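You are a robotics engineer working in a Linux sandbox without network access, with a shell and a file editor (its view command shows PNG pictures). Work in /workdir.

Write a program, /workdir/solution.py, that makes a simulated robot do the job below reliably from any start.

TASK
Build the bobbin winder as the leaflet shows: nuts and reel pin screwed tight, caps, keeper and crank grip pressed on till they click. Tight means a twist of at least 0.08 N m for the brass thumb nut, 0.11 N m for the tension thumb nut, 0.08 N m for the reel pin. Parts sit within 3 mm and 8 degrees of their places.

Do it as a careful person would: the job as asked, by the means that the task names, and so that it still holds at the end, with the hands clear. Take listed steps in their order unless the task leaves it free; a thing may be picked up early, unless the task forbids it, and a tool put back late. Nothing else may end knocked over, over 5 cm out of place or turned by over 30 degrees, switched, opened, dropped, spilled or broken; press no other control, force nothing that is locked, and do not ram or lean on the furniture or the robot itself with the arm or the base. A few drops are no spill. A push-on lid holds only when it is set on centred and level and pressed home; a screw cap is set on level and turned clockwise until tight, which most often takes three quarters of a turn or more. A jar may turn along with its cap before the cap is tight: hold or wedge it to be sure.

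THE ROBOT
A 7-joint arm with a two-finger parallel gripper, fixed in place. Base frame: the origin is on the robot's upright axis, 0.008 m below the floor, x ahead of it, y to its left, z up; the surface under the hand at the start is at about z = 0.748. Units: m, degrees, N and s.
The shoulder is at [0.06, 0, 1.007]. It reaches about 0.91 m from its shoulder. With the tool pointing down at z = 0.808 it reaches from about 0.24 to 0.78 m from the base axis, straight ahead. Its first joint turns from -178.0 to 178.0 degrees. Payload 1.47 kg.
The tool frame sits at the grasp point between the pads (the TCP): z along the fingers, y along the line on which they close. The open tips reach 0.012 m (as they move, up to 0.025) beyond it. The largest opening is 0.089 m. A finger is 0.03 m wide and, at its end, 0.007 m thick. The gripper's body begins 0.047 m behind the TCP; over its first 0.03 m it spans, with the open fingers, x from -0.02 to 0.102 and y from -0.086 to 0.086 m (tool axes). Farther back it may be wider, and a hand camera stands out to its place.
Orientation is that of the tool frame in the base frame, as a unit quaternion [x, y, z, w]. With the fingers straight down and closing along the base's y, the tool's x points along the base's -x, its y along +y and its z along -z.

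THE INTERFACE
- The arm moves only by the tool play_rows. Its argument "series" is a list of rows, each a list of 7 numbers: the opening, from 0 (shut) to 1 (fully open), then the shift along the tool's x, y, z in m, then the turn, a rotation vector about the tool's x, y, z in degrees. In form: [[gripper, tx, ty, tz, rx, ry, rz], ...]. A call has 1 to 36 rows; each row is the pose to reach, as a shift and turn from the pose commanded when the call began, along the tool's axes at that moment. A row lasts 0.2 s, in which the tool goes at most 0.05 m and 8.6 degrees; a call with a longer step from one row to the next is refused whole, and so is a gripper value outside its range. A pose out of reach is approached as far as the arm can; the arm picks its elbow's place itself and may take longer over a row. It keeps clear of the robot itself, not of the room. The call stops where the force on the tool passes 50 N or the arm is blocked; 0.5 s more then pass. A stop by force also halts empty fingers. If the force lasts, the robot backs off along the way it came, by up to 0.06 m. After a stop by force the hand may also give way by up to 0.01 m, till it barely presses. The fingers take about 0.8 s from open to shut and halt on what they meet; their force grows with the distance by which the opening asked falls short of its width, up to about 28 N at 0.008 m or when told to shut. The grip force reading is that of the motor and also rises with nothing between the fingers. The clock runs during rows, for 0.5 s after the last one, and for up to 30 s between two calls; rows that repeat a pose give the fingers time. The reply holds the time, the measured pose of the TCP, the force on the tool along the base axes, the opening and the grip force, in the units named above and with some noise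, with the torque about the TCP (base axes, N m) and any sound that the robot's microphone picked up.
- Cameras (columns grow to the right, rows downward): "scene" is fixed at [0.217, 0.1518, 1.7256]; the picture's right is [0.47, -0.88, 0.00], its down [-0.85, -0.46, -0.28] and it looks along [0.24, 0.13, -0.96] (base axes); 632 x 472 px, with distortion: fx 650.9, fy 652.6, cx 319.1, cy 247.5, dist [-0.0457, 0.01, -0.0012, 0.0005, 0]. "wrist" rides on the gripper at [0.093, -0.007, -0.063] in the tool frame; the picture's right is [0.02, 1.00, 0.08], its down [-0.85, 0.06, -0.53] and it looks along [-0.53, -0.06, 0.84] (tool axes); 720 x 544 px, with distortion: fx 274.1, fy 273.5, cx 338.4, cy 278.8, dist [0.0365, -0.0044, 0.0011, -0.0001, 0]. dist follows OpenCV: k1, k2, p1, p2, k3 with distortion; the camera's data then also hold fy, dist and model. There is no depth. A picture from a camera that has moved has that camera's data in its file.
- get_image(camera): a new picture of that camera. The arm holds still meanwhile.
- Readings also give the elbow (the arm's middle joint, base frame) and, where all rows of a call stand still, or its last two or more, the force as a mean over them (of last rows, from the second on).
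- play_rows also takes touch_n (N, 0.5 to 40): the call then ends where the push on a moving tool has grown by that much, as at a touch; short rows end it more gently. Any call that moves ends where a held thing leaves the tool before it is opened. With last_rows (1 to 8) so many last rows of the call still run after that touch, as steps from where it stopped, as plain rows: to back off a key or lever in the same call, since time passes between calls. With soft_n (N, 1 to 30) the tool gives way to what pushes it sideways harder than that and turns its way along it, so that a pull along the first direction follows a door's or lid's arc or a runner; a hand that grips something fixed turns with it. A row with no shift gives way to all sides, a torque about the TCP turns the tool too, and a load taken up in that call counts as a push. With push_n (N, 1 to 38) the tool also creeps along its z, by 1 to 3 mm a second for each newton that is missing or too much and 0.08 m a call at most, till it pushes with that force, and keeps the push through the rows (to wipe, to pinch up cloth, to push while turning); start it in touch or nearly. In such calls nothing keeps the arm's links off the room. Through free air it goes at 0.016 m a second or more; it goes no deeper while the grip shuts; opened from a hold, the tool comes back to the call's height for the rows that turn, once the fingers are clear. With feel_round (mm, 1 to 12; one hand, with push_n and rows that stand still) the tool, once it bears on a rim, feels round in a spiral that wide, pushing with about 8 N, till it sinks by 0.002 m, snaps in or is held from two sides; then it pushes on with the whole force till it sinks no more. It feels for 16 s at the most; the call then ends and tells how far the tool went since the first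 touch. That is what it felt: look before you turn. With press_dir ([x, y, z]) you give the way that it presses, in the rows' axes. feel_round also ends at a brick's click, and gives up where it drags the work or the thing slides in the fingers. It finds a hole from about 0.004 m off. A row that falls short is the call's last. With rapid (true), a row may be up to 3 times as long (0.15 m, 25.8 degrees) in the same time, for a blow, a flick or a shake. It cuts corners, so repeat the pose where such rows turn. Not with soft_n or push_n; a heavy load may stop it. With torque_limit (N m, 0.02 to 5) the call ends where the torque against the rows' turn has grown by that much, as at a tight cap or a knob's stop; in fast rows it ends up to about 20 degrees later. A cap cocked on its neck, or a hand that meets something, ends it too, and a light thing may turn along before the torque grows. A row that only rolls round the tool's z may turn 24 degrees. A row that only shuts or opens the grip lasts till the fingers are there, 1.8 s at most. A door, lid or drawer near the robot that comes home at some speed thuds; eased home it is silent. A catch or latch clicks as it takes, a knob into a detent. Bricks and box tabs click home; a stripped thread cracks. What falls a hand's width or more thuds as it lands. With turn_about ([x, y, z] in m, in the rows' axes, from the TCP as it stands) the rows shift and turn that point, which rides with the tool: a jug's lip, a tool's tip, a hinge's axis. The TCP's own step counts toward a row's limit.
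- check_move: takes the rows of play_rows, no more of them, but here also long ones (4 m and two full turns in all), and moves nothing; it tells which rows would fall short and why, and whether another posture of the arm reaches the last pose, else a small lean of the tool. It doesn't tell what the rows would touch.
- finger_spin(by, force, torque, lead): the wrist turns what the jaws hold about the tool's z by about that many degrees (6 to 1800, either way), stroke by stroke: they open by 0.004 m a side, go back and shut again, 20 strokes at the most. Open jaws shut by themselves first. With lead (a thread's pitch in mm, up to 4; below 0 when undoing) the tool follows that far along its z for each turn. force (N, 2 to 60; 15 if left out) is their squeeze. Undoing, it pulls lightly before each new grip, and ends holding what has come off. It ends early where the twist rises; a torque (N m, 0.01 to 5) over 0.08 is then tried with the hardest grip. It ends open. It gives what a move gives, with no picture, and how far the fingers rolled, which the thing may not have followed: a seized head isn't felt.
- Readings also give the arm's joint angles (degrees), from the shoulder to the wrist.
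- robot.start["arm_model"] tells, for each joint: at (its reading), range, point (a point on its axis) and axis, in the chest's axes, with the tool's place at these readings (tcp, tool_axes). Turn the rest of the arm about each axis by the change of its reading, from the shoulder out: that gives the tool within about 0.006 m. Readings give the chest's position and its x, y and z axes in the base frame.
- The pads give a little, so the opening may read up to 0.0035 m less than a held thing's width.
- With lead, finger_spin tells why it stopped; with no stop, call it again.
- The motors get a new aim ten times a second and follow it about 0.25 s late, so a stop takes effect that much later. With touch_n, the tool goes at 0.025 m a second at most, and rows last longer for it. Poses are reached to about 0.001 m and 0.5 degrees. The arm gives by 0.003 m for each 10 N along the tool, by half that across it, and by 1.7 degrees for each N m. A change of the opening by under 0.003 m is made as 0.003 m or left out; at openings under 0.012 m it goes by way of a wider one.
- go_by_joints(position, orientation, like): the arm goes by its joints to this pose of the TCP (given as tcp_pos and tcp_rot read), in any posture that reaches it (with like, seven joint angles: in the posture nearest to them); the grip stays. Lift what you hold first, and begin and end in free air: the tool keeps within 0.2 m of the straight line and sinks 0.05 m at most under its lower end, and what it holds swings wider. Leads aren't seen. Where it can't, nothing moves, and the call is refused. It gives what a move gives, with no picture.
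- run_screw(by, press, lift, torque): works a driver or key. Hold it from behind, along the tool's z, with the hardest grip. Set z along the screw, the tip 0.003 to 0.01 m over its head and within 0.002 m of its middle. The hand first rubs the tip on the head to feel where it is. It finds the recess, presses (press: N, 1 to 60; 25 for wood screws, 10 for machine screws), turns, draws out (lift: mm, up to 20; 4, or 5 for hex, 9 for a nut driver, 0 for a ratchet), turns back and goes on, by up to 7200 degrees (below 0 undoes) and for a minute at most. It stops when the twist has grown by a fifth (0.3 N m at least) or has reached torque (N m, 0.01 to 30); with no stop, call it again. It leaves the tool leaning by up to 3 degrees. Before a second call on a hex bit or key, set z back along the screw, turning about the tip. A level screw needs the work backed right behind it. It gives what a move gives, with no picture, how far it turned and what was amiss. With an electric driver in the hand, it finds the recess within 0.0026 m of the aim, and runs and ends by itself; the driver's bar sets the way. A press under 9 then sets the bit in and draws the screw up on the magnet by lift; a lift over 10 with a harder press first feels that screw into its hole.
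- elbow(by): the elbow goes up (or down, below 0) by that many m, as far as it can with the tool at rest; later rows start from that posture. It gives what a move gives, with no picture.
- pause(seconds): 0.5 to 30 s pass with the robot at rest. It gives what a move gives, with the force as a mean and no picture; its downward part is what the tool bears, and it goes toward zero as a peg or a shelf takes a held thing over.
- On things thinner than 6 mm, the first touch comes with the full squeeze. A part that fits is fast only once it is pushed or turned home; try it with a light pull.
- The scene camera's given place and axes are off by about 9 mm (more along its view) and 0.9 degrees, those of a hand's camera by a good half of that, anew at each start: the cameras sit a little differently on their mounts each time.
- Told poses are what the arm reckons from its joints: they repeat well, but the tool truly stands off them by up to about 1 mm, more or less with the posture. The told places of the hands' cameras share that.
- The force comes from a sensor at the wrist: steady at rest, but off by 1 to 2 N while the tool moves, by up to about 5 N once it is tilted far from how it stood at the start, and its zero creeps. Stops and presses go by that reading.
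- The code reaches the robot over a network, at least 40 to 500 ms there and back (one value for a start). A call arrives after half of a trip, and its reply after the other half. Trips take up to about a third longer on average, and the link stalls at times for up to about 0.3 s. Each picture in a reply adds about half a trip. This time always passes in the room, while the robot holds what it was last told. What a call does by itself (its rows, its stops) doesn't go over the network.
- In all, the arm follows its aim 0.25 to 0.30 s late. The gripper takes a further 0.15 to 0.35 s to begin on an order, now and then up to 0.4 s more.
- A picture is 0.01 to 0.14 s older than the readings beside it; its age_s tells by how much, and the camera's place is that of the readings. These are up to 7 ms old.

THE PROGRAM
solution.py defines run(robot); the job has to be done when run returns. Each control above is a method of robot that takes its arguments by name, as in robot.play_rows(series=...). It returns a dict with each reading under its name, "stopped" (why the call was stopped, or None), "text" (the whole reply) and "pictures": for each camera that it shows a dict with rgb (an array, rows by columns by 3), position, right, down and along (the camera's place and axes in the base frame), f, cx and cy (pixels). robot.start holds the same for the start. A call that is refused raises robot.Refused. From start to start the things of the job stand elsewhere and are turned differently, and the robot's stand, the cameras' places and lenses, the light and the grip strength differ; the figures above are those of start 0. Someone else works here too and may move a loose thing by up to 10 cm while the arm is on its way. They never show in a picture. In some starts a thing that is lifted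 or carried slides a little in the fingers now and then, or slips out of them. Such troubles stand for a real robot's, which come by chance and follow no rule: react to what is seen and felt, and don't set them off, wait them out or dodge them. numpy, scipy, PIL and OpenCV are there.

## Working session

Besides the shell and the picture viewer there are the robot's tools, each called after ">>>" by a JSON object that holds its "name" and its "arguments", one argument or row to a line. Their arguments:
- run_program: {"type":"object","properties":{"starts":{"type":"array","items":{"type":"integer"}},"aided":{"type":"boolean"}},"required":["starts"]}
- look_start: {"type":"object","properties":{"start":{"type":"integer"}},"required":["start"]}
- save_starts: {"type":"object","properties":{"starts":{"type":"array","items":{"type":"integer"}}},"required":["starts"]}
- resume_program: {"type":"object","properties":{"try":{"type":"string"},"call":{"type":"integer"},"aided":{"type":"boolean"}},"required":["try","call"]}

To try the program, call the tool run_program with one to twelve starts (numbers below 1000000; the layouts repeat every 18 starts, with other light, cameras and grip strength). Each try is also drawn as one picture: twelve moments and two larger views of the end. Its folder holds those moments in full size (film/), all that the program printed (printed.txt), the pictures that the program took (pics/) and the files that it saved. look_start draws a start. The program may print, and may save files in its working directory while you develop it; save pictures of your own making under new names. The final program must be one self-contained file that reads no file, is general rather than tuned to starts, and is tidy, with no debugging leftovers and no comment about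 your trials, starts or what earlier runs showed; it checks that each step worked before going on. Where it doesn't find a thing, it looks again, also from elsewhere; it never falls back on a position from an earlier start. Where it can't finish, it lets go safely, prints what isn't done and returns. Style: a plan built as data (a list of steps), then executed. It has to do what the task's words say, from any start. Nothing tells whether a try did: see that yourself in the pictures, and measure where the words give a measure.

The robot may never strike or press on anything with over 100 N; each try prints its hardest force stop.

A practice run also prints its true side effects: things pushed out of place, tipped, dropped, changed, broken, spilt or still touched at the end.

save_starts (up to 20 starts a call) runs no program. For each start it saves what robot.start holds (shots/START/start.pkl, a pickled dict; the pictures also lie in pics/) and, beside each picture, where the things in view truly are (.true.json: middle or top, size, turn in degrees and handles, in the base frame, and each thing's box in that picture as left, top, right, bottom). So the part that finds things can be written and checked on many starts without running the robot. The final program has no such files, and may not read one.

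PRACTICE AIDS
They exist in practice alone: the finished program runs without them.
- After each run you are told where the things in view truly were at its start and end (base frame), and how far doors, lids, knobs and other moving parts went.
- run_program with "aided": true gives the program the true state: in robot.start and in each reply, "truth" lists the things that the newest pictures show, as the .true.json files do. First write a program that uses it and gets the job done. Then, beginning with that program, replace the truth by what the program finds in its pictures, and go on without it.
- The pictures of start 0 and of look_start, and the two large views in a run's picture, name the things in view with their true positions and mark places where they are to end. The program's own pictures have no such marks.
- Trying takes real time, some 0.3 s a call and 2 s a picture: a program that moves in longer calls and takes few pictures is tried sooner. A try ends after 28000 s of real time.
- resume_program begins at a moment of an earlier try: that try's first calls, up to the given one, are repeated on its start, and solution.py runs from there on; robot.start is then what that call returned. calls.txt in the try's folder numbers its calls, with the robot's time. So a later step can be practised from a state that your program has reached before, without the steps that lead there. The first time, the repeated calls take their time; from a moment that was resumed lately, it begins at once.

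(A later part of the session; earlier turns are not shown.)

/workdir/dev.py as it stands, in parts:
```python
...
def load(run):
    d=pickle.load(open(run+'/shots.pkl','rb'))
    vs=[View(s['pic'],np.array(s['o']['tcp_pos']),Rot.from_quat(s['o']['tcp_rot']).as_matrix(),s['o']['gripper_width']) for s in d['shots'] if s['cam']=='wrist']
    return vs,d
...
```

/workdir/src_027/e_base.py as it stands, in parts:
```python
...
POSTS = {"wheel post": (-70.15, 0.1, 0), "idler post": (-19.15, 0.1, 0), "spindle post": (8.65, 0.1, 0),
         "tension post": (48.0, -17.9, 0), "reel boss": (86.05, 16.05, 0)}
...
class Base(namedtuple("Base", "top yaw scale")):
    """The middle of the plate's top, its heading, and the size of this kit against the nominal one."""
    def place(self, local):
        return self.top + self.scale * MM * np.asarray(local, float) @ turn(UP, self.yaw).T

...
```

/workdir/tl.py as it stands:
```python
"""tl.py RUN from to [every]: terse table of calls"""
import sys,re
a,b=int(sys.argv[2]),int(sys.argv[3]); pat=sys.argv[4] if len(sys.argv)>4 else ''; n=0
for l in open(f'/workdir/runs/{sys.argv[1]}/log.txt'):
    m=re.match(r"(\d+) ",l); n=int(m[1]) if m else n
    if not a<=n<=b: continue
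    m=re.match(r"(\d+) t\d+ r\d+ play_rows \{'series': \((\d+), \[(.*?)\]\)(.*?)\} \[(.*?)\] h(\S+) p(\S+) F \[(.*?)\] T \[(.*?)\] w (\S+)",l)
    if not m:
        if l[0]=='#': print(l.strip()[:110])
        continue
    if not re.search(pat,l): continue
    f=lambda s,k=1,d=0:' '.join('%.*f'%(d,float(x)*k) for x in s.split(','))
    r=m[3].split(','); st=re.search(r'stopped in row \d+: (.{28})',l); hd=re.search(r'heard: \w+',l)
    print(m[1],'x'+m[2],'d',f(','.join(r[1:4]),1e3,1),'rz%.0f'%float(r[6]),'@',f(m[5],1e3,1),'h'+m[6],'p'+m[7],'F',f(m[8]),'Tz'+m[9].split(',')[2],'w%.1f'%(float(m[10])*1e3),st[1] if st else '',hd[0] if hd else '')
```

```bash
cd /workdir && cat src/l_job.py
```

```text
# ---- Carrying out the steps ----

# The reach at which the upper arm stands upright, so that the shoulder can turn while the hand stays where it is.
UPRIGHT_REACH = 0.505
# How far a thread leads in one turn, in mm.
LEAD = 0.9
# How often a step is tried.
TRIES = 10


class Job:
    """Carries out the steps."""

    def __init__(self, robot):
        self.arm = Arm(robot)
        self.bench = Bench(self.arm)
        self.hold = None  # The part between the fingers, in the tool's frame.
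        self.crank = 0.0  # The crank's heading on the base.
        self.base_moved = False
        self.setbacks = 0  # How often the present step has failed.
        self.sought = None  # The loose part that the hand is going for.
        self.last_seen = None  # Where to look first if the step's part is lost.
        self.near_post = False  # Whether the step's part may be on its post already.
        self.doubted = False  # Whether the last look before a grasp missed the part.
        self.fumbled = []  # The tool's axes in the grasps that have failed.

    def prepare(self):
        """Finds the base, the leaflet and the parts."""
        self.bench.find_base()
        self.bench.feel_plate()
        self.stand_back()
        self.bench.missing = [step.part for step in STEPS] + ["pin holder"]
        self.bench.search()

    def local(self, step, height):
        """A point on the axis of the step's post, in nominal mm on the base."""
        if step.post == "crank pin":
            return POSTS["wheel post"] + CRANK_THROW * level(self.crank) + height * UP
        return POSTS[step.post] + height * UP

    def target(self, step, height=None):
        """The step's part on its post, at that height or on its seat."""
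        base = self.bench.base
        return Body(step.part, base.place(self.local(step, step.seat if height is None else height)), UP, base.scale)

    def travel(self, space, pose):
        """Goes to a pose, low over the table if a part is held and over everything if not."""
        self.arm.lift_elbow()
        if self.hold:
            self.arm.follow(space.route(pose, 0.0, bounds(self.hold)))
        else:
            self.arm.follow(space.route(pose, space.table + HIGH * (apart(pose[0], self.arm.tcp) > 0.03)))

    def go_up(self):
        """Lifts the empty hand over all the parts, and unwinds the shoulder if that has wound round."""
        arm, space = self.arm, self.bench.space()
        arm.rise(space.table + HIGH)
        if abs(arm.joints[0] - bearing(arm.tcp)) > 120:
            poses = [(UPRIGHT_REACH * level(way) + (space.table + HIGH + 0.06) * UP, facing(way + swing))
                     for way in bearing(self.bench.base.top) + np.array([0, -15, 15]) for swing in (70, 120, 180, 240, 290)]
            pose = space.pick_of(poses, finger_boxes(arm.width), least=0.03)
            if pose:
                self.travel(space, pose)
                arm.lift_elbow()
                arm.swing_to(pose[0], heading_and_pitch(pose[1])[0])

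    def reach(self, pose, opening):
        """Sets the empty fingers to an opening, high above everything, and goes to a pose."""
        self.go_up()
        self.arm.grip(opening)
        self.travel(self.bench.space(), pose)

    def stand_back(self):
        """Lifts the empty hand clear of everything and opens it, so that the camera sees between the fingers."""
        arm, space = self.arm, self.bench.space()
        self.go_up()
        inward, heading = (self.bench.base.top - arm.tcp) * [1, 1, 0], heading_and_pitch(arm.tool)[0]
        poses = [arm.pose] + [(np.r_[(arm.tcp + share * inward)[:2], space.table + HIGH], facing(heading + swing))
                              for share in (0.25, 0.5, 0.75, 1) for swing in (0, 40, -40, 90, -90)]
        first = space.allows(poses, finger_boxes(FULL_WIDTH), 0.008).argmax()
        if first:
            self.travel(space, poses[first])
        arm.grip(FULL_WIDTH)

    def locate(self, name):
        """The handiest loose part of that name. A lost one is sought where it was last seen, then all over the table."""
        bench = self.bench
        for near in [self.last_seen] * (self.last_seen is not None) + [None, None]:
            if any(body.name == name for body in bench.loose) and (name not in bench.missing or near is None):
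                break
            self.stand_back()
            bench.search(near)
        self.last_seen = None
        bodies = [body for body in bench.loose if body.name == name]
        if not bodies:
            bench.in_vain = []
            raise Trouble(f"the {name} was not found")
        self.sought = min(bodies, key=lambda body: body.tilt + apart(body.foot, bench.base.top))
        self.last_seen = self.sought.middle
        return self.sought

    def grips(self, body):
        return abs(self.arm.width - grip_width(body) + 0.5 * MM) < 2.5 * MM

    def seize(self, body, p, R):
        """Slides the fingers round a part till they are in that pose, and shuts them on it."""
        arm = self.arm
        arm.creep(p - 0.010 * R[:, 2], R, step=0.003)
        if arm.stopped or not arm.creep(p, R) and np.linalg.norm(p - arm.tcp) > 1.5 * MM:
            raise Trouble(f"the fingers met something on their way to the {body.name}")
        hold, opening = squared(body.within(*arm.pose)), arm.opening
        if body.hull()[:, 2].max() < self.bench.ground(body.middle) + 0.005:
            arm.creep(p - 0.003 * UP, R, 2, MM)  # Round a flat part the finger tips have to touch down.
        arm.grip(0)
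        if not self.grips(body):
            arm.grip(opening)
            raise Trouble(f"the fingers did not close on the {body.name}")
        self.hold = hold

    def shift_on_table(self, body):
        """How far a part stands from where it was thought to. One that doesn't show in the hand's shade is sought once more."""
        view = self.bench.look()
        view.shade = 0.7
        score, seen = slide([view], body, NUDGES)
        shift = fit_body([view], seen, np.eye(3)[:2] * MM).foot - body.foot
        self.doubted = score < 0.1 and not self.doubted
        if self.doubted:
            raise Trouble(f"the {body.name} is no longer where it was")
        return shift * ramp(np.linalg.norm(shift), -0.5 * MM, 1.5 * MM) * (score > 0.1)

    def ways_to_take(self, body, tilt=0):
        """Grasps of a part, the best first, but those like one that has just failed last."""
        ways = itertools.islice(grasps(self.bench.space(body), body, tilt), 60)
        if not self.fumbled:
            return ways
        return sorted(ways, key=lambda grasp: sum(np.linalg.norm(grasp.pose[1] - R) < 0.5 for R in self.fumbled))

    def take(self, body, grasp):
        """Looks at the part once more, and picks it up."""
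        arm, bench = self.arm, self.bench
        self.reach(hover(grasp), grip_width(body) + grasp.slack)
        bench.lose(body)
        shift = self.shift_on_table(body)
        self.fumbled.append(grasp.pose[1])
        self.seize(body.posed(body.middle + shift), grasp.pose[0] + shift, grasp.pose[1])
        self.fumbled.pop()
        self.near_post, self.sought, bench.in_vain = False, None, []
        if body.name in HOLDERS and not self.setbacks:
            bench.pedestals.append(Body("pin holder", np.r_[body.foot[:2], bench.ground(body.foot) + MM], UP, body.scale))
        arm.rise(arm.tcp[2] + LIFT)
        self.check_hold()

    def check_hold(self):
        if not self.grips(self.hold):
            raise Trouble(f"the {self.hold.name} slipped from the fingers")

    def resting_place(self, hold, tilt, near, ignored=None):
        """A pose in which to set a held part down with that tilt, and how it will then lie; None if there is none."""
        space, fingers = self.bench.space(ignored), fingers_round(hold)
        exact, pitch = pitch_for(hold, tilt), best_pitch(hold, tilt)
        if not can_rest(hold, tilt):
            return None
        pale = hold.name == "crank grip" and not tilt
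        for spot in self.bench.free_spots(near, hold.height / 2 if tilt else hold.radius, pale):
            poses = []
            for heading in range(0, 360, 20):
                R = facing(heading, pitch)
                turned = hold.moved(0, R)
                poses.append((spot - np.r_[turned.middle[:2], turned.hull()[:, 2].min()], R))
            fine = space.allows(poses, fingers, 0.005) & space.allows([(p + LIFT * UP, R) for p, R in poses], fingers)
            poses = list(itertools.compress(poses, fine))
            while poses:
                pose = space.pick_of(poses, fingers)
                if self.hold and not space.route((pose[0] + LIFT * UP, pose[1]), 0.0, bounds(hold)):
                    break
                axis = UP if tilt == 0 else facing(heading_and_pitch(pose[1])[0], exact) @ hold.axis
                body = hold.posed(spot + (hold.height / 2 if tilt == 0 else hold.radius) * UP, axis)
                if tilt == 0 or next(grasps(space, body), None):
                    return pose, body
                poses = [other for other in poses if other is not pose]
        return None

    def set_down(self, pose, body):
        """Lowers the held part in that pose till it touches, and lets go."""
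        arm, (p, R) = self.arm, pose
        self.travel(self.bench.space(), (p + LIFT * UP, R))
        arm.creep(p - LIFT * UP, R, 3)
        arm.grip(grip_width(body) + SLACK)
        self.hold, self.last_seen = None, body.middle
        arm.rise(arm.tcp[2] + body.height + 0.015)

    def rearrange(self, body):
        """Sets a part that can't go straight to its post down upright in the open, or at least lying handily."""
        for tilt in (0, 90) if body.tilt > 45 else (0,):
            tried = []
            for grasp in self.ways_to_take(body, tilt):
                if all(np.linalg.norm(grasp.hold.at(-15) - hold.at(-15)) > 2 * MM for hold in tried):
                    tried.append(grasp.hold)
                    rest = self.resting_place(grasp.hold, tilt, body.middle, body)
                    if rest:
                        self.take(body, grasp)
                        return self.set_down(*rest)
        self.drag(body)

    def drag(self, body):
        """Draws a part that the fingers can't get round toward the open, with their shut tips on its top."""
        arm, poses = self.arm, way_to_drag(self.bench.space(body), body)
        if not poses:
            raise Trouble(f"the hand can't get at the {body.name}")
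        p, R = poses[0]
        self.reach((p + 0.015 * UP, R), 0)
        if arm.creep(p - 0.004 * UP, R, 2.5, MM):
            raise Trouble(f"the {body.name} is no longer where it was")
        arm.bear_down([(arm.tcp + further - p, R) for further, _ in poses], 3)
        self.bench.lose(body)

    def pose_on_post(self, step, hold, heading=None):
        """The pose in which the held part is on its seat; None if the hand can't be there."""
        space, target, fingers = self.bench.space(), self.target(step), fingers_round(hold, 0.007)
        headings = self.bench.base.yaw + np.arange(0, 360, 10) if heading is None else [heading]
        poses = [(target.foot - R @ hold.foot, R) for R in (facing(way, pitch_for(hold)) for way in headings)]
        above = (step.entry - step.seat + 16) * MM * UP
        fine = space.allows(poses, fingers, 0.0) & space.allows([(p + above, R) for p, R in poses], fingers)
        costs = np.abs(np.sin(np.radians(np.subtract(headings, self.bench.base.yaw))))
        if step.finish == "screw":
            costs = -np.cumprod([np.roll(fine, k) for k in range(16)], 0).sum(0) / 8
        return space.pick_of(list(itertools.compress(poses, fine)), fingers, costs[fine], 0.0) if fine.any() else None

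    def fetch(self, step):
        """Gets the step's part into the hand so that it can go on its post; gives the hand's heading there, if that matters."""
        bench = self.bench
        for _ in range(5):
            body = self.locate(step.part)
            if body.tilt == 0:
                wheel = step.part == "hand wheel"
                swing = bench.base.yaw - bench.crank_heading(self.views_of_wheel(body), body) if wheel else None
                for grasp in self.ways_to_take(body):
                    heading = heading_and_pitch(grasp.pose[1])[0] + swing if wheel else None
                    if self.pose_on_post(step, grasp.hold, heading):
                        self.take(body, grasp)
                        return heading
            self.rearrange(body)
        raise Trouble(f"the {step.part} could not be stood up")

    def views_of_wheel(self, wheel):
        return self.bench.views_round(wheel.at(15), 0.12, self.bench.stands[0].heading + np.array([-70, 70]))

    def views_of_post(self, step):
        """Views of the step's place from both sides of the base."""
        bench = self.bench
        self.stand_back()
        for _ in range(2):
            views = bench.views_round(self.target(step).middle, 0.12, bench.base.yaw + np.array([-90, 90]))
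            if bench.follow_base(views):
                return views
            bench.find_base_again()
        raise Trouble("the base can't be made out")

    def note_crank(self, views, name="crank pin"):
        """Sees which way the crank points."""
        bench = self.bench
        others = [body for body in bench.assembly() if body.name != "crank pin"]
        wheel = next(body for body in others if body.name == "hand wheel")
        self.crank = wrap(bench.crank_heading([view.past(others) for view in views], wheel, name) - bench.base.yaw)
        pin = POSTS["wheel post"] + CRANK_THROW * level(self.crank) + 17.7 * UP
        bench.built = [entry for entry in bench.built if entry[0] != "crank pin"] + [("crank pin", pin)]

    def set_crank(self, step):
        """Turns the crank by its grip till it points at the idler, as on the leaflet."""
        for tries_left in (2, 1, 0):
            self.note_crank(self.views_of_post(step), step.part)
            if abs(self.crank) < 3 or not tries_left or not self.take_on_post(step, 0):
                return
            p, R = self.arm.pose
            arc = np.linspace(self.crank, 0, int(abs(self.crank) / 5) + 2)[1:]
            self.arm.play([(p + CRANK_THROW * MM * (level(angle) - level(self.crank)) @ turn(UP, -self.bench.base.yaw), R)
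                           for angle in arc], touch_n=6)
            self.let_go_on_post(step)

    def above_seat(self, step):
        """How far the held part is above the height to which it is to be lowered, in nominal mm."""
        return (self.hold.moved(*self.arm.pose).foot - self.target(step).foot)[2] / (MM * self.hold.scale) - step.gap

    def bring(self, step, heading):
        """Brings the held part to just above its post."""
        arm, bench = self.arm, self.bench
        pose = self.pose_on_post(step, self.hold, heading)
        if not pose:
            raise Trouble(f"the hand can't bring the {step.part} to its post")
        R = pose[1]
        self.travel(bench.space(), (self.target(step, step.entry + 14).foot - R @ self.hold.foot, R))
        view = bench.look()
        if not bench.follow_base([view.past([self.hold.moved(*arm.pose)])]):
            self.base_moved = True
            raise Trouble("the base is no longer where it was")
        arm.creep(self.target(step, step.entry + 6).foot - R @ self.hold.foot, R)

    def lower(self, step):
        """Lowers the held part down its post as far as it goes lightly, feeling round wherever it catches."""
        arm = self.arm
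        R = facing(heading_and_pitch(arm.tool)[0], pitch_for(self.hold))
        length = step.entry - step.seat
        threaded = {"set": length - 3.5, "screw": length + 4, "press": 3.7 + self.setbacks / 3}[step.finish] - step.gap
        goal = self.target(step, step.seat + step.gap - (0.5 if step.finish == "set" else 3)).foot - R @ self.hold.foot
        for tries_left in (3, 2, 1, 0):
            arm.creep(goal, R)
            self.check_hold()
            if self.above_seat(step) < (2 if step.finish == "set" else threaded) or not tries_left:
                break
            arm.feel_round(2 if self.above_seat(step) < threaded else 4)
            if apart(self.hold.moved(*arm.pose).foot, self.target(step).foot) > (3.5 + self.setbacks / 3) * MM:
                raise Trouble(f"the {step.part} slid off its post")
            goal = np.r_[arm.tcp[:2], goal[2]]
        if self.above_seat(step) > threaded:
            raise Trouble(f"the {step.part} did not go onto its post")

    def let_go_on_post(self, step):
        """Opens the fingers a little and lifts them off the post."""
        target = self.target(step)
        if self.hold and not step.gap:
            self.arm.move(self.arm.tcp + 1.5 * MM * UP)
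        self.arm.grip(grip_width(target) + 0.007)
        self.hold, self.last_seen = None, target.foot
        top = max(self.target(step, step.entry).foot[2], target.foot[2] + target.height + 0.004)
        self.arm.rise(top + tip_reach(self.arm.width) + 0.014)

    def press(self, step):
        """Presses a cap with the shut finger tips till it clicks."""
        arm, target, space = self.arm, self.target(step), self.bench.space()
        home = target.foot + (target.height + tip_reach(0)) * UP
        pose = space.pick_of([(home, facing(heading)) for heading in range(0, 360, 10)], finger_boxes(0))
        if not pose:
            raise Trouble(f"the hand can't get onto the {step.part}")
        arm.grip(0)
        self.travel(space, (home + 0.016 * UP, pose[1]))
        arm.creep(home - 0.003 * UP, pose[1], 4)
        rest = arm.force
        for _ in range(20):
            push, off = arm.force - rest, arm.tcp - home
            if arm.clicks and push[2] > 12 or np.linalg.norm(push) > 42 or off[2] < -0.004:
                break
            centring, deeper = (0.2 * MM * push - off) * [1, 1, 0], 0.004 if push[2] < 25 else 0.002
            if not arm.move(arm.tcp + centring - deeper * UP, step=0.002):
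                break
        arm.rise(home[2] + 0.018)
        arm.grip(grip_width(target) + SLACK)
        if not arm.clicks:
            raise Trouble(f"the {step.part} did not click")

    def turned(self, step, angles):
        """The hand's poses as it turns clockwise about the step's post and follows the thread down."""
        axis, (p, R) = self.target(step).foot, self.arm.pose
        if apart(p, axis) < 2 * MM:
            axis = p
        return [(axis + turn(UP, -angle) @ (p - axis) - LEAD * MM * angle / 360 * UP, turn(UP, -angle) @ R) for angle in angles]

    def stroke_on(self, part, depth):
        """The heading from which fingers that cover this much (mm) of a part can turn it furthest: its length and pose."""
        centre = part.at(part.band[2] - depth) + tip_reach(grip_width(part)) * UP
        headings = heading_and_pitch(self.arm.tool)[0] + np.arange(185, -186, -5)
        fine = self.bench.space().allows([(centre, facing(way)) for way in headings], fingers_round(part, 0.005), 0.0015)
        runs = np.cumprod([np.r_[fine[k:], np.zeros(k)] for k in range(34)], 0).sum(0)
        first = np.argmax(runs - np.abs(np.arange(len(runs)) - 4) / 100)
        return 5.0 * (runs[first] - 1), (centre, facing(headings[first]))

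    def start_thread(self, step):
        """Turns the held part onto its thread under a light push, till it resists a pull."""
        arm, fingers = self.arm, fingers_round(self.hold, 0.005)
        for _ in range(3):
            poses = self.turned(step, np.arange(0, 121 if abs(pitch_for(self.hold)) < 5 else 46, 5))
            poses = leading(poses, self.bench.space().allows(poses, fingers, 0.0)) or poses[:1]
            pull = arm.bear_down(poses, 5, 5, torque_limit=0.12)
            self.check_hold()
            if pull > 1.5:
                return arm.move(arm.tcp - GIVE * pull * UP)
            arm.follow([(p + 0.004 * UP, R) for p, R in poses[::-1]])
            self.lower(step)
            arm.feel_round(4)
        raise Trouble(f"the {step.part} did not take on its thread")

    def twist(self, step, stroke):
        """Grips the part and turns it by up to that stroke; gives how far it went, and its twist if that is safely tight."""
        arm = self.arm
        rest, zero, before = arm.force, arm.torque[2], heading_and_pitch(arm.tool)[0]
        arm.grip(0)
        if not self.grips(self.target(step)):
            raise Trouble(f"the {step.part} was lost while it was turned")
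        centring = 0.2 * MM * (arm.force - rest) * [1, 1, 0] * (apart(arm.force, rest) > 2)
        angles = np.linspace(0, stroke, int(stroke / 8) + 2)[1:]
        arm.play([(p + centring, R) for p, R in self.turned(step, angles)], torque_limit=0.08)
        done, firm = wrap(before - heading_and_pitch(arm.tool)[0] - 90) + 90, 0
        easy = 0 if arm.stopped or arm.torque[2] - zero > 0.04 else 3
        while easy < (12 if firm else 3):
            twist = arm.torque[2] - zero
            easy, firm = (0 if twist > 0.04 else easy + 1), firm + (twist > 1.4 * step.twist)
            if twist > 1.9 * step.twist or firm > 7 and twist > 1.4 * step.twist:
                return done, twist
            if done > stroke - 2:
                break
            arm.play(self.turned(step, (1.5, 3)))
            done += 3
        return done, None

    def screw(self, step):
        """Turns a part down its thread, stroke by stroke, till it is tight; gives the degrees that took."""
        self.start_thread(step)
        rise, total, unloaded = np.clip(self.above_seat(step), 0, 5.7), 0.0, []
        _, low, high = BANDS[step.part]
        self.hold = None
        while total < 4500:
            part = self.target(step, step.seat + rise)
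            self.arm.grip(grip_width(part) + 0.005)
            unloaded.append(self.arm.force[2])
            stroke, pose = max((self.stroke_on(part, depth) for depth in (high - low, 4.5)), key=lambda option: option[0])
            if stroke < 20:
                raise Trouble(f"there is no room to turn the {step.part}")
            self.roll_to(pose, part)
            too_low = self.arm.force[2] > min(unloaded) + 3
            done, tight = self.twist(step, stroke)
            rise, total = max(rise - LEAD * done / 360, 0) + 1.5 * too_low, total + max(done, 20)
            if tight:
                print(f"{step.part}: tight at {tight:.2f} N m")
                return total
        raise Trouble(f"the {step.part} did not get tight")

    def roll_to(self, pose, part):
        """Rolls the open fingers round a part to a pose, rising over whatever is in the way."""
        arm, space, (p, R) = self.arm, self.bench.space(), pose
        arm.lift_elbow()
        rolls = space.postures(np.array([p, arm.tcp]), np.array([R, arm.tool]))[0][:, 6]
        swings = [turn(UP, angle) @ R for angle in np.linspace(rolls[0] - rolls[1], 0, 24)]
        for rise in np.arange(0, 0.03, 0.003) + max(arm.tcp[2] - p[2] - MM, 0):
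            path = [(p + rise * UP, S) for S in swings]
            if abs(heading_and_pitch(arm.tool)[1]) < 5 and space.allows(path, fingers_round(part, 0.005), 0.0008)[1:].all():
                return arm.follow([path[0], path[12], path[-1], pose])
        self.travel(self.bench.space(added=[part]), pose)

    def height_on_post(self, step, views, least=0.16):
        """How far (mm) above its seat the pictures show the part; None if they don't show it on its post."""
        rises = np.arange(-1, step.entry - step.seat + 1, 0.5)
        views = [view.past(self.bench.assembly()) for view in views]
        scores = agreement(views, self.target(step), lattice([0], [0], rises)) * np.where(rises < 1.6, 1.5, 1.0)
        return rises[scores.argmax()] if scores.max() > least else None

    def take_on_post(self, step, rise):
        """Takes hold of the step's part if it is on its post, about so far above its seat; tells whether it is."""
        arm, part = self.arm, self.target(step, step.seat + (rise if rise and rise > 2 else 0))
        reach = tip_reach(grip_width(part)) + max(part.band[1], 1) * MM
        pose = self.pose_on_post(step, part._replace(foot=reach * UP, axis=-UP))
        if pose:
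            self.reach((pose[0] + ((step.entry - step.seat + 16) * MM + part.height) * UP, pose[1]), grip_width(part) + 0.007)
            try:
                self.seize(part, part.foot + reach * UP, pose[1])
            except Trouble:
                arm.rise(self.bench.base.table + HIGH)
        return self.hold is not None

    def attempt(self, step):
        """One try at a step, from wherever its part now is to the look that shows it on its seat."""
        arm, bench = self.arm, self.bench
        if self.base_moved:
            self.stand_back()
            bench.find_base_again()
            self.base_moved = False
        felt = self.near_post and self.take_on_post(step, self.height_on_post(step, self.views_of_post(step)))
        if not felt:
            if step.post == "crank pin":
                self.note_crank(self.views_of_post(step))
            self.bring(step, self.fetch(step))
            arm.clicks = 0
        self.near_post = True
        self.lower(step)
        home = self.screw(step) > 1400 if step.finish == "screw" else self.above_seat(step) < 2 or step.finish == "press"
        self.let_go_on_post(step)
        if step.finish == "press":
            self.press(step)
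        if step.post == "crank pin":
            self.set_crank(step)
        views = [bench.look()]
        rise = self.height_on_post(step, views)
        if not (home and (felt or rise is not None and rise <= 2)):
            views = self.views_of_post(step)
            rise = self.height_on_post(step, views, 0.16 if home or step.finish == "screw" else 0.28)
            if rise is None or rise > 2:
                raise Trouble(f"the {step.part} is not seen on its seat")
        bench.missing.remove(step.part)
        bench.built.append((step.part, self.local(step, step.seat)))
        if step.part in ("hand wheel", "idler wheel"):
            self.note_crank(views)

    def free_hand(self, step):
        """Leaves whatever the hand holds on its post or sets it down, and lifts the hand clear."""
        arm = self.arm
        if self.hold and arm.holds:
            if not self.grips(self.hold):  # It has slid down, and hangs by a thinner piece.
                self.hold = self.hold.moved(0.8 * LIFT * -UP @ arm.tool, np.eye(3))
                arm.rise(arm.tcp[2] + LIFT)
            clear = (step.entry - step.seat + 14 - self.above_seat(step)) * MM * self.near_post
            if clear <= 0 or arm.creep(arm.tcp + clear * UP, touch=4):
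                rest = self.resting_place(self.hold, 0, arm.tcp) or self.resting_place(self.hold, 90, arm.tcp)
                self.near_post = False
                if rest:
                    self.set_down(*rest)
        if self.hold:
            self.hold, self.last_seen = None, arm.tcp
        if arm.holds:
            arm.grip(arm.width + 0.007)
        arm.rise(self.bench.base.table + HIGH)

    def do(self, step):
        """Tries a step till it has worked."""
        self.sought, self.last_seen, self.near_post, self.fumbled, self.setbacks = None, None, False, [], 0
        while self.setbacks < TRIES:
            try:
                if self.sought:
                    self.bench.lose(self.sought)
                    self.bench.in_vain.append(self.sought.middle)
                    self.sought = None
                if self.setbacks:
                    self.free_hand(step)
                return self.attempt(step)
            except MISHAPS as mishap:
                print(f"{step.part}: {mishap}")
                self.setbacks += 1
        raise Trouble(f"the {step.part} could not be fitted")

    def withdraw(self, step):
        """Lets go safely, and takes the hand clear of the work."""
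        if self.bench.base:
            self.free_hand(step)
            self.stand_back()
```

```bash
cd /workdir && cat t47.py | head -30; python3 t47.py "felt washer:028:3019:0" | tail -20; python3 tl.py 028_start3019 655 704 | cut -c1-170
```

```text
"""t47.py name run start fromcall : truth track of a part + crops"""
from dev import *
ims=[]
for a in sys.argv[1:]:
    name,n,st,n0=a.split(':'); r=Run(int(n),st); S=r.d['shots']; groups=[]
    for k,s in enumerate(S):
        if s['n']<int(n0): continue
        for t in s['truth'] or []:
            if t['name']==name:
                g=next((g for g in groups[-3:] if np.linalg.norm(np.array(t['centre'])-g[0]['centre'])<.0025 and abs(t['tilt']-g[0]['tilt'])<10),None)
                if g: g[1].append(k)
                else: groups.append((t,[k]))
    print(a); 
    for t,ks in groups[:int(os.environ.get('G',8))]:
        print('  ',S[ks[0]]['n'],S[ks[-1]]['n'],len(ks),t['centre'],t['tilt'],t['yaw'])
felt washer:028:3019:0
   2 661 96 [0.566, -0.005, 0.747] 0 -74.0
   667 667 1 [0.593, 0.233, 0.842] 0 -97.0
   673 683 3 [0.593, 0.232, 0.767] 0 -97.0
   688 716 5 [0.581, -0.149, 0.745] 23 -35.0
655 x2 d -0.0 0.0 0.0 rz3 @ 593.0 232.0 784.2 h-136 p-0 F 1 1 0 Tz 0.17 w16.1  
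# total 2000
656 x2 d 0.0 0.0 0.0 rz0 @ 593.0 232.0 784.2 h-136 p-0 F 1 0 0 Tz 0.02 w23.1  
657 x8 d 0.1 -0.2 -85.2 rz0 @ 592.9 231.9 870.2 h-136 p-0 F 1 0 0 Tz 0.0 w23.1  
# onpost -0.5
# STEP felt washer
# take felt washer 0 [] hold [ 0.    0.   23.82] [-160.    0.]
659 x2 d 0.0 0.0 0.0 rz0 @ 592.9 231.8 869.7 h-136 p-0 F 1 0 -0 Tz 0.0 w38.1  
660 x14 d -183.9 151.5 79.0 rz24 @ 564.7 -4.1 790.0 h-160 p-0 F 1 0 0 Tz 0.01 w38.1  
# seen [0.02 0.04]
662 x4 d 1.0 1.1 10.7 rz-0 @ 565.7 -5.3 778.7 h-160 p-0 F 1 0 0 Tz 0.0 w38.1  
663 x5 d 0.5 -0.4 9.4 rz-0 @ 566.2 -5.2 769.5 h-160 p0 F 1 0 0 Tz 0.02 w38.1  
664 x2 d 0.0 0.0 0.0 rz0 @ 566.3 -5.2 769.5 h-160 p0 F 1 0 0 Tz 0.01 w28.8  
665 x3 d -0.0 0.1 -25.0 rz0 @ 566.8 -4.9 795.1 h-160 p0 F 1 0 0 Tz 0.01 w28.8  
666 x14 d 105.0 -213.7 -70.6 rz23 @ 592.7 233.2 864.0 h-183 p-0 F 1 0 -0 Tz 0.01 w28.8  
668 x4 d 0.4 1.1 7.9 rz-0 @ 592.6 231.6 855.9 h-183 p0 F 1 -0 0 Tz 0.02 w28.8  
669 x34 d 0.4 -0.5 67.6 rz0 @ 592.9 232.2 789.1 h-183 p0 F 1 0 2 Tz 0.01 w28.8  
# left 0.32
670 x1 d 0.0 0.0 -1.5 rz0 @ 592.6 231.9 790.0 h-183 p0 F 1 0 0 Tz 0.0 w28.8  
671 x2 d 0.0 0.0 0.0 rz0 @ 592.7 232.0 790.1 h-183 p0 F 1 0 0 Tz 0.01 w35.6  
672 x7 d 0.0 0.0 -74.2 rz0 @ 593.2 231.8 864.4 h-183 p0 F 1 0 0 Tz 0.01 w35.6  
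# onpost 0.0
# STEP thread reel
# take thread reel 0 [] hold [-9.    0.   45.11] [50.  0.]
674 x2 d 0.0 0.0 0.0 rz0 @ 593.3 231.9 864.3 h-183 p0 F 1 0 0 Tz 0.0 w42.5  
675 x27 d 162.9 248.7 43.6 rz127 @ 742.2 -25.5 819.9 h50 p0 F 1 0 0 Tz 0.01 w42.5  
# seen [ 0.06 -0.06]
677 x11 d 0.8 0.1 32.7 rz0 @ 741.3 -25.7 786.5 h50 p-0 F 1 0 0 Tz 0.01 w42.5  
678 x5 d -0.1 -0.3 9.3 rz0 @ 741.5 -25.8 777.6 h50 p0 F 1 0 0 Tz 0.01 w42.5  
679 x2 d 0.0 0.0 0.0 rz0 @ 741.4 -26.1 777.5 h50 p0 F 1 0 0 Tz 0.01 w32.3  
680 x3 d -0.2 -0.0 -25.0 rz0 @ 741.5 -25.7 802.8 h50 p0 F 1 0 0 Tz 0.02 w32.3  
682 x31 d -106.6 272.6 -82.7 rz-127 @ 601.8 231.0 884.9 h-183 p0 F 0 0 0 Tz 0.02 w32.3  
684 x4 d 1.1 -0.4 7.3 rz0 @ 602.8 231.3 877.9 h-183 p0 F 1 0 -0 Tz 0.02 w32.3  
685 x31 d 0.5 0.3 61.7 rz0 @ 602.7 231.2 816.0 h-183 p0 F 1 0 0 Tz 0.02 w32.3  
# left -0.63
686 x2 d 0.0 0.0 0.0 rz0 @ 602.7 231.2 816.1 h-183 p0 F 1 0 0 Tz 0.02 w39.6  
687 x4 d -0.3 0.2 -47.9 rz0 @ 602.8 231.4 864.8 h-183 p0 F 1 -0 0 Tz 0.01 w39.6  
# onpost -1.0
# STEP reel cap
# take reel cap 0 [] hold [ 0.    0.   27.65] [-250.    0.]
689 x2 d 0.0 0.0 0.0 rz0 @ 602.9 231.4 864.5 h-183 p0 F 1 0 0 Tz 0.0 w30.4  
690 x14 d -15.6 91.2 79.5 rz67 @ 582.0 140.9 785.3 h-250 p0 F 0 0 0 Tz 0.02 w30.4  
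# seen [-0.37 -0.1 ]
692 x6 d -0.3 1.0 15.5 rz-0 @ 580.4 140.6 769.5 h-250 p0 F 1 0 0 Tz 0.01 w30.4  
693 x5 d -0.0 -0.7 9.7 rz-0 @ 581.0 140.7 759.3 h-250 p0 F 1 0 0 Tz 0.01 w30.4  
694 x2 d 0.0 0.0 0.0 rz0 @ 580.9 141.3 759.4 h-250 p-0 F 1 0 0 Tz 0.01 w20.5  
695 x3 d 0.2 -0.0 -25.0 rz0 @ 581.3 141.5 785.1 h-250 p-0 F 1 0 0 Tz 0.01 w20.5  
696 x14 d -80.0 -42.8 -82.9 rz-67 @ 593.7 231.2 867.8 h-183 p0 F 0 0 0 Tz 0.01 w20.5  
698 x5 d -0.6 -1.1 8.5 rz-0 @ 592.8 231.9 858.9 h-183 p-0 F 1 0 0 Tz 0.02 w20.5  
699 x9 d 0.4 -0.6 17.5 rz-0 @ 593.3 232.3 846.3 h-183 p-0 F 1 0 1 Tz 0.02 w20.5 the force on the tool change 
# left 1.75
700 x1 d 0.0 0.0 -1.5 rz0 @ 592.9 232.5 847.4 h-183 p-0 F 0 0 0 Tz 0.01 w20.5  
701 x2 d 0.0 0.0 0.0 rz0 @ 593.6 232.4 847.7 h-183 p0 F 1 0 0 Tz 0.01 w27.3  
702 x3 d -0.2 0.1 -24.8 rz0 @ 593.2 232.1 872.4 h-183 p0 F 0 0 0 Tz 0.01 w27.3  
703 x2 d 0.0 0.0 0.0 rz0 @ 593.5 232.1 872.6 h-183 p0 F 1 0 -0 Tz 0.01 w0.0  
704 x4 d -0.4 -0.3 2.6 rz7 @ 593.3 232.9 870.0 h-190 p0 F 1 -0 0 Tz 0.01 w0.0  
```

```bash
cd /workdir; cat t51.py; cat dev.py | head -60; ls runs | tr '\n' ' '
```

```text
from dev import *
for f in sorted(glob.glob('runs/02[0-9]_*/shots.pkl')):
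    try: d=pickle.load(open(f,'rb'))
    except Exception as e: continue
    if not any(n=='thread reel' for n,_ in d.get('built',[])) or 'states' not in d: continue
    out=[]; b=Base(*d['base']); c=b.place(POSTS['reel boss'])
    st=[s['n'] for s in d['states']]
    for s in d['shots']:
        if len(st)>17 and s['n']>=st[17]-1:
            T={t['name']:t for t in s['truth'] or []}
            if 'felt washer' in T:
                e=(np.array(T['felt washer']['centre'])-c)*1e3
                v=(round(float(np.hypot(*e[:2]))),round(T['felt washer']['tilt']))
                if not out or out[-1][2]!=v: out.append([s['n']-st[17],0,v])
                out[-1][1]=s['n']-st[17]
    print(f[5:-10],out,st[18]-st[17])
import glob,pickle,json,sys,time,os
for _f in sorted(glob.glob('/workdir/src/*.py')): exec(compile(open(_f).read(),_f,'exec'))
np.set_printoptions(precision=2,suppress=True,linewidth=200)
def load(run):
    d=pickle.load(open(run+'/shots.pkl','rb'))
    vs=[View(s['pic'],np.array(s['o']['tcp_pos']),Rot.from_quat(s['o']['tcp_rot']).as_matrix(),s['o']['gripper_width']) for s in d['shots'] if s['cam']=='wrist']
    return vs,d
def save(name,im): cv2.imwrite('/workdir/v/'+name+'.png',np.ascontiguousarray(np.clip(im,0,255).astype(np.uint8)[...,::-1] if im.ndim==3 else np.clip(im,0,255).astype(np.uint8)))
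def grid(ims,cols):
    ims=list(ims)
    while len(ims)%cols: ims.append(ims[0]*0)
    return np.vstack([np.hstack(ims[i:i+cols]) for i in range(0,len(ims),cols)])
def survey(i): return load(glob.glob(f'/workdir/runs/00[56]_start{i}')[0])
def cal(i):
    d=pickle.load(open(glob.glob(f'/workdir/runs/00[56]_start{i}')[0]+'/shots.pkl','rb')); b,m=pickle.load(open('/workdir/cal.pkl','rb'))[i]
    vs=[View(s['pic'],np.array(s['o']['tcp_pos']),Rot.from_quat(s['o']['tcp_rot']).as_matrix(),s['o']['gripper_width'],m) for s in d['shots']]
    return vs,d,Base(*b)
def crop(v,body,size=220,draw=True,pad=1.25,gamma=.8,others=()):
    """upright virtual close-up of a body"""
    m=body.middle; f=unit(m-v.eye); r=unit(np.cross(f,UP+1e-3*v.axes[:,1])); d=np.cross(f,r); h=np.hypot(body.radius,body.height/2)*pad+.002
    a=(np.arange(size)+.5)/size*2-1; P=m+h*(a[None,:,None]*r+a[:,None,None]*d)
    im=cv2.remap(v.rgb,v.project(P).astype(np.float32),None,cv2.INTER_CUBIC); im=(255*(im/255.)**gamma).astype(np.uint8)
    if draw:
        for b,col in zip([body,*others],[(0,255,0),(255,0,255),(0,255,255),(255,255,0)]*3):
            p,_=b.edges(v.eye); p=p[v.shows(v.project(p))]; q=p-v.eye; q=v.eye+q*((m-v.eye)@f/(q@f))[:,None]-m
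            for x,y in zip(q@r,q@d): cv2.circle(im,(int((x/h+1)*size/2),int((y/h+1)*size/2)),1,col,-1)
    return im
def label(im,t,y=12):
    im=np.ascontiguousarray(im); cv2.putText(im,str(t),(2,y),0,.4,(0,0,0),3); cv2.putText(im,str(t),(2,y),0,.4,(255,255,0),1); return im
def nearest(vs,p,n):
    return sorted([v for v in vs if v.shows(v.project(p[None]),25)[0]],key=lambda v:np.linalg.norm(v.eye-p))[:n]
def truth_bodies(d,b):
    out=[]
    for name,ts in d['truth'].items():
        if name not in SHAPES: continue
        for t in ts:
            c=np.array(t['centre']); c[2]+=b.table-d['truth']['winder base'][0]['foot_top_z'][0]
            if any(o.name==name and np.linalg.norm((o.middle-c)[:2])<.006 for o,_ in out): continue
            B=Body(name,c,UP,b.scale)
            B=B._replace(foot=c-UP*t['size'][2]/2) if name=='hand wheel' else B.posed(c)
            out.append((B,t))
    return out
def scene(i):
    vs,d,b=cal(i); vs=vs[1:18]; L=pickle.load(open('/workdir/leaf.pkl','rb')); lf=Stand(*L[i]); w=paper_colour(vs,lf)
    st=[lf]+find_neighbours(vs,lf)
    for v in vs: v.white,v.screens=w,st
    return vs,d,b,st
WANT=['spacer collar']*2+['tension disc']+list(OUTLINES)
def rundir(n,start=''): return sorted(glob.glob(f'/workdir/runs/{n:03d}_start{start}'+('*' if start=='' else '')))[0]
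class Run:
    def __init__(s,n,start=''):
        s.d=d=pickle.load(open(rundir(n,start)+'/shots.pkl','rb')); s.base=Base(*d['base']); s.stands=[Stand(*t) for t in d['stands']]
        s.loose=[Body(*t) for t in d['loose']]; s.fitted=[Body(*t) for t in d['fitted']]; s.n=len(d['shots'])
    def view(s,k):
        t=s.d['shots'][k]; pic=dict(t['pic']); pic['rgb']=cv2.imdecode(pic['rgb'],1)
        v=View(pic,np.array(t['o']['tcp_pos']),Rot.from_quat(t['o']['tcp_rot']).as_matrix(),t['o']['gripper_width'],s.d['mount']); v.white,v.screens=s.d['white'],s.stands; return v
    def views(s,a=0,b=None): return [s.view(k) for k in range(s.n)[a:b]]
Bench.on_table=lambda b,d,a:b.stands[0].place(d,a)
def clean_views(run,a=0,b=9999):
    """views from a clean run's pics (tool pose derived from the camera)"""
002_start0 003_start0 005_start0 005_start1 005_start2 005_start3 005_start4 005_start5 005_start6 005_start7 005_start8 006_start10 006_start11 006_start12 006_start13 006_start14 006_start15 006_start16 006_start17 006_start9 007_start0 008_start0 009_start3 010_start12 011_start12 012_start12 013_start12 014_start12 015_start12 016_start12 017_start12 018_start12 018_start14 018_start3 019_start14 020_start18 020_start19 020_start20 020_start22 020_start23 020_start24 020_start25 020_start27 020_start29 020_start31 020_start32 020_start33 021_start54 021_start56 021_start58 021_start61 021_start62 021_start64 021_start67 021_start70 022_start72 022_start73 022_start74 022_start75 022_start77 022_start78 022_start81 022_start83 022_start85 022_start86 022_start87 022_start89 023_start72 023_start73 023_start74 023_start78 023_start81 023_start83 023_start85 023_start86 023_start87 023_start905 024_start103 024_start1035 024_start1052 024_start90 024_start91 024_start911 024_start922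 024_start924 024_start933 024_start975 025_start110 025_start1803 025_start1833 025_start1845 025_start1847 025_start1854 025_start1891 025_start911 025_start924 025_start975 026_start1803 026_start1810 026_start1845 026_start1847 026_start1854 026_start1861 026_start1879 026_start1891 026_start911 026_start975 027_start3006 027_start3007 027_start3008 027_start3009 027_start3010 027_start3011 027_start3012 027_start3013 027_start3014 027_start3015 028_start3011 028_start3014 028_start3016 028_start3017 028_start3018 028_start3019 028_start3020 028_start3021 028_start3022 028_start3023 
```

```bash
cd /workdir && cat src/a_head.py; sed -n 1,75p src/d_shape.py
```

```text
"""Builds the bobbin winder shown on the leaflet.

The wrist camera is calibrated on the winder's base, and the loose parts are found by fitting their shapes to its pictures.
Then the STEPS are carried out in turn. Each is checked by touch, sound or sight, and is tried again after a mishap.
"""
import copy
import heapq
import itertools
from collections import namedtuple
from functools import cached_property, partial

import cv2
import numpy as np
from scipy import ndimage
from scipy.optimize import least_squares, linear_sum_assignment
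from scipy.spatial import KDTree
from scipy.spatial.transform import Rotation as Rot

# A part goes on a post: its foot passes the entry height and ends at the seat (nominal mm over the plate). It is just set
# there, pressed till it clicks, or screwed to a twist (N m). Over something soft it is let go a small gap (mm) higher.
Step = namedtuple("Step", "part post entry seat finish twist gap", defaults=("set", 0.0, 0.0))
STEPS = [
    Step("spacer collar", "wheel post", 37, 0),
    Step("spacer collar", "idler post", 30.3, 0),
    Step("spacer collar", "spindle post", 16.8, 0),
    Step("spindle pulley", "spindle post", 16.8, 7.7),
    Step("hand wheel", "wheel post", 37, 7.7),
    Step("idler wheel", "idler post", 30.3, 7.7),
    Step("brass thumb nut", "wheel post", 37, 28.3, "screw", 0.08),
    Step("idler cap", "idler post", 30.3, 21.6, "press"),
    Step("crank grip", "crank pin", 33.7, 18.0, "press"),
    Step("bobbin", "spindle post", 39.7, 19.5),
    Step("bobbin keeper", "spindle post", 39.7, 31.3, "press"),
    Step("tension disc", "tension post", 35.5, 7.7),
    Step("tension disc", "tension post", 35.5, 10.7),
    Step("tension spring", "tension post", 35.5, 13.7),
    Step("tension thumb nut", "tension post", 35.5, 26.3, "screw", 0.11),
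    Step("reel pin", "reel boss", 7.7, 1.2, "screw", 0.08),
    Step("felt washer", "reel boss", 77.2, 17.5),
    Step("thread reel", "reel boss", 77.2, 21.5, gap=2.3),
    Step("reel cap", "reel boss", 77.2, 68.8, "press"),
]

MM = 0.001
UP = np.array([0.0, 0.0, 1.0])


def unit(v):
    v = np.asarray(v, float)
    return v / np.maximum(np.linalg.norm(v, axis=-1, keepdims=True), 1e-12)


def wrap(degrees):
    return (degrees + 180.0) % 360.0 - 180.0


def bearing(v):
    return np.degrees(np.arctan2(v[1], v[0]))


def level(heading):
    """The horizontal unit vector with that heading."""
    return np.array([np.cos(np.radians(heading)), np.sin(np.radians(heading)), 0.0])


def turn(axis, degrees):
    return Rot.from_rotvec(np.asarray(axis, float) * np.radians(degrees)).as_matrix()


def facing(heading, pitch=0.0):
    """Tool axes with the fingers down and the camera looking toward the heading; pitch swings the fingers that way."""
    return turn(UP, heading) @ turn([0, 1, 0], 180.0 - pitch)


def ramp(value, low, high):
    """0 at low, 1 at high, and level beyond them."""
    return np.clip((value - low) / (high - low), 0.0, 1.0)


def leading(items, flags):
    """The items up to the first whose flag is false."""
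    return items[:int(np.cumprod(flags).sum())]


def apart(a, b):
    """The distance between points as seen from above."""
    return np.linalg.norm((np.asarray(a) - b)[..., :2], axis=-1)


# ---- The parts' shapes ----

class Shape:
    """A turned part: its section as (radius, height, finish) in mm, from its underside outward, up and over the top."""

    def __init__(self, *section):
        self.corners = np.array([row[:2] for row in section], float)
        self.finishes = [row[2] for row in section[1:]]
        self.sides = np.diff(self.corners, axis=0)
        self.normals = unit(self.sides[:, ::-1] * [1, -1])
        self.radius, self.height = self.corners.max(0)

    @cached_property
    def hull(self):
        """Points all over the surface, about 3 mm apart."""
        rings = np.vstack([corner + np.outer(np.arange(0, 1, 3.5 / max(np.hypot(*side), 3.5)), side)
                           for corner, side in zip(self.corners, self.sides)])
        return np.array([r * level(a) + z * UP for r, z in rings for a in np.linspace(0, 360, int(2 * r) + 3)[1:]])

    def hits(self, starts, directions):
        """For each ray and each face, the distance at which it meets the face (infinite if it doesn't)."""
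        p, v = starts[:, None], directions[:, None]
        outward, upward = self.normals.T
        gap = (self.normals * self.corners[:-1]).sum(1) - upward * p[..., 2]
        slope = upward * v[..., 2]
        a = outward ** 2 * (v[..., :2] ** 2).sum(-1) - slope ** 2
        b = outward ** 2 * (p * v)[..., :2].sum(-1) + gap * slope
        c = outward ** 2 * (p[..., :2] ** 2).sum(-1) - gap ** 2
        root = np.sqrt(np.maximum(b * b - a * c, 0))
        t = np.stack([-b - root, -b + root]) / np.where(np.abs(a) < 1e-12, 1e-12, a)
        r = np.hypot(p[..., 0] + t * v[..., 0], p[..., 1] + t * v[..., 1]) - self.corners[:-1, 0]
        z = p[..., 2] + t * v[..., 2] - self.corners[:-1, 1]
        along = (r * self.sides[:, 0] + z * self.sides[:, 1]) / (self.sides ** 2).sum(1)
        met = (np.abs(r * outward + z * upward) < 1e-3) & (along >= 0) & (along <= 1) & (t > 0.3)
        return np.where(met, t, np.inf).min(0)

    def in_sight(self, points, eye):
        return np.isinf(self.hits(points, unit(eye - points))).all(1)

    def edges(self, eye):
        """Points and directions of the edges seen from an eye in the plane y = 0."""
        counts = np.clip(4 * self.corners[1:-1, 0], 8, 56).astype(int)
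        k = np.repeat(np.arange(1, len(self.corners) - 1), counts)
        angle = np.concatenate([(np.arange(n) + 0.5) * 2 * np.pi / n for n in counts])
        r, z = self.corners[k].T
        toward = np.column_stack([eye[0] * np.cos(angle) - r, eye[2] - z])
        before, after = (self.normals[k - 1] * toward).sum(1) > 0, (self.normals[k] * toward).sum(1) > 0
        finishes = np.array(self.finishes)
        sharp = ((self.normals[k - 1] * self.normals[k]).sum(1) < 0.6) | (finishes[k - 1] != finishes[k])
        drawn = (before != after) | (before & sharp)
        points = [np.column_stack([r * np.cos(angle), r * np.sin(angle), z])[drawn]]
        tangents = [np.column_stack([-np.sin(angle), np.cos(angle), 0 * z])[drawn]]
        for corner, side, (outward, upward) in zip(self.corners, self.sides, self.normals):
            cosine = (corner[0] - upward * (eye[2] - corner[1]) / max(outward, 0.1)) / max(eye[0], 1e-6)
            if outward > 0.9 and abs(cosine) < 1 and side[1] > 2.5:
                n = int(np.clip(side[1] * eye[0] / np.linalg.norm(eye) / 1.3, 1, 24))
                r, z = (corner + side * ((np.arange(n) + 0.5) / n)[:, None]).T
                for sine in np.sqrt(1 - cosine ** 2) * np.array([-1, 1]):
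                    points.append(np.column_stack([r * cosine, r * sine, z]))
                    tangents.append(np.tile(unit([side[0] * cosine, side[0] * sine, side[1]]), (n, 1)))
        points, tangents = np.vstack(points), np.vstack(tangents)
        seen = self.in_sight(points, eye)
        return points[seen], tangents[seen]

    def faces(self, eye):
        """Points spread evenly over what is seen from the eye, and the face that each lies on."""
        middle = np.array([0, 0, self.height / 2])
        toward = unit(eye - middle)
        rise = np.array([-toward[2], 0, toward[0]])
        half = self.radius * abs(toward[2]) + self.height / 2 * toward[0]
        pitch = np.sqrt(half * self.radius) / 6
        a, b = np.meshgrid(np.arange(pitch / 2 - half, half, pitch), np.arange(pitch / 2 - self.radius, self.radius, pitch))
        rays = unit(middle + np.outer(a, rise) + np.outer(b, [0, 1, 0]) - eye)
```

```bash
cd /workdir && grep -n -A3 '"felt washer"\|"thread reel"\|"reel pin"\|"reel cap"' src/d_shape.py | cut -c1-160 | head -50; cat > t57.py <<'E'
from dev import *
for f in sorted(glob.glob('runs/02[3-9]_*/shots.pkl')+glob.glob('runs/03*/shots.pkl')):
    if len(sys.argv)>1 and not f[5:].startswith(sys.argv[1]): continue
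    try: d=pickle.load(open(f,'rb'))
    except Exception as e: continue
    if not any(n=='thread reel' for n,_ in d.get('built',[])) or 'states' not in d: continue
    out=[]; b=Base(*d['base']); c=b.place(POSTS['reel boss'])
    st=[s['n'] for s in d['states']]; R=None
    if len(st)<19: continue
    for s in d['shots']:
        if s['n']>=st[17]-1:
            T={t['name']:t for t in s['truth'] or []}
            if 'reel pin' in T: c=np.array(T['reel pin']['centre'])
            if 'felt washer' in T:
                e=(np.array(T['felt washer']['centre'])-c)*1e3
                v=(round(float(np.hypot(*e[:2]))),round(T['felt washer']['tilt']),round(T['felt washer']['yaw']))
                if not out or out[-1]!=v: out.append(v)
    print(f[5:-10],round(b.scale,2),*out)
E
python3 t57.py
```

```text
116:    "reel pin": Shape((0, 0), (2.9, 0, "steel"), (2.9, 6.5, "steel"), (7.9, 6.5, "steel"), (7.9, 16.4, "chrome"),
117-                      (3, 16.4, "steel"), (3, 74.7, "chrome"), (2.1, 76.4, "steel"), (0, 76.4, "steel")),
118:    "felt washer": Shape((3.1, 2), (3.1, 0, "chrome"), (13.9, 0, "red"), (13.9, 3.9, "red"), (3.1, 3.9, "red"),
119-                         (3.1, 2, "chrome")),
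120:    "thread reel": Shape((3.4, 2), (3.4, 0, "bore"), (16, 0, "white"), (16, 2.5, "white"), (15, 2.5, "white"),
121-                         (15, 44.4, "purple"), (16, 44.4, "white"), (16, 46.8, "white"), (3.4, 46.8, "white"),
122-                         (3.4, 2, "bore")),
123:    "reel cap": cap(3, 10, 12, 1.3, "blue"),
124-    "pin holder": ring(3.3, 9.3, 7.5, "wood"),
125-    "wheel post": post(3, 37),
126-    "idler post": post(3, 30.3),
--
139:         "reel pin": (7.9, 10.2, 16.4), "felt washer": (13.9, -1, 3.9), "thread reel": (16, 20, 46.8),
140:         "reel cap": (10, 2.5, 10.5), "shaft": (3, 52, 74)}
141-
142-
143-class Body(namedtuple("Body", "name foot axis scale by_shaft", defaults=[False])):
023_start74 0.98 (1, 0, 74)
023_start78 1.03 (1, 0, -53) (0, 0, -53)
023_start81 0.94 (1, 0, 163)
023_start83 1.02 (0, 0, 135)
023_start86 1.04 (1, 0, -37)
023_start87 0.98 (0, 0, -171)
024_start103 1.02 (0, 0, -151)
024_start1035 0.94 (2, 0, 114) (0, 0, 116)
024_start1052 1.03 (1, 0, 38) (1, 0, 39)
024_start90 1.03 (1, 0, -70)
024_start91 1.02 (1, 0, -15)
024_start933 0.98 (1, 0, 77) (0, 0, 76)
025_start110 0.98 (0, 0, 88)
025_start1833 0.98 (0, 0, -161)
026_start1803 1.02 (1, 0, 3)
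026_start1810 0.94 (1, 0, -23)
026_start1845 0.94 (1, 0, 113) (0, 0, 113)
026_start1847 1.02 (0, 0, 123) (11, 2, -168)
026_start1854 1.03 (1, 0, -10)
026_start1861 1.04 (1, 0, -144)
026_start1879 1.04 (1, 0, 127)
026_start1891 1.02 (1, 0, -17) (1, 0, -16)
026_start911 1.02 (0, 0, 134)
026_start975 1.03 (1, 0, -125)
028_start3011 0.94 (1, 0, 141) (2, 0, 141)
028_start3014 1.02 (0, 0, -61)
028_start3017 1.02 (1, 0, 74)
028_start3018 0.94 (1, 0, -114) (1, 0, -141)
028_start3019 1.03 (0, 0, -97) (382, 23, -35)
028_start3020 1.04 (1, 0, -74) (5, 0, -75)
028_start3021 0.98 (0, 0, -161) (0, 0, -163)
028_start3022 0.95 (1, 0, 44)
028_start3023 1.02 (6, 0, -60) (3, 13, -60) (2, 0, -58)
```

```bash
cd /workdir && cat look.py | head -30; python3 look.py "thread reel:028:3019:593,232,780:672:716"
```

```text
"""look.py name:run:start:x,y,z:from:to ... -> crops of a place"""
from dev import *
ims=[]
for a in sys.argv[1:]:
    name,n,st,c,n0,n1=a.split(':'); r=Run(int(n),st); S=r.d['shots']; c=np.array(eval(c))*MM
    ks=[k for k,s in enumerate(S) if int(n0)<=s['n']<=int(n1)]
    print(a,[(t['centre'],t['yaw'],t['tilt']) for k in ks for t in S[k]['truth'] or [] if t['name']==name][-1:],[(np.round(b.middle*1e3).tolist(),round(b.tilt),round(bearing(b.axis))) for b in r.loose if b.name==name])
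    b=Body('hand wheel',c,UP,1).posed(c); vs=nearest([r.view(k) for k in ks[-40:]],c,6)
    ims+=[label(crop(v,b,300,False,float(os.environ.get('Z',1.7))),name+st) for v in (vs[0],vs[-1])]
save('a',grid(ims,4))
thread reel:028:3019:593,232,780:672:716 [([0.594, 0.232, 0.789], -107.0, 0)] []
```

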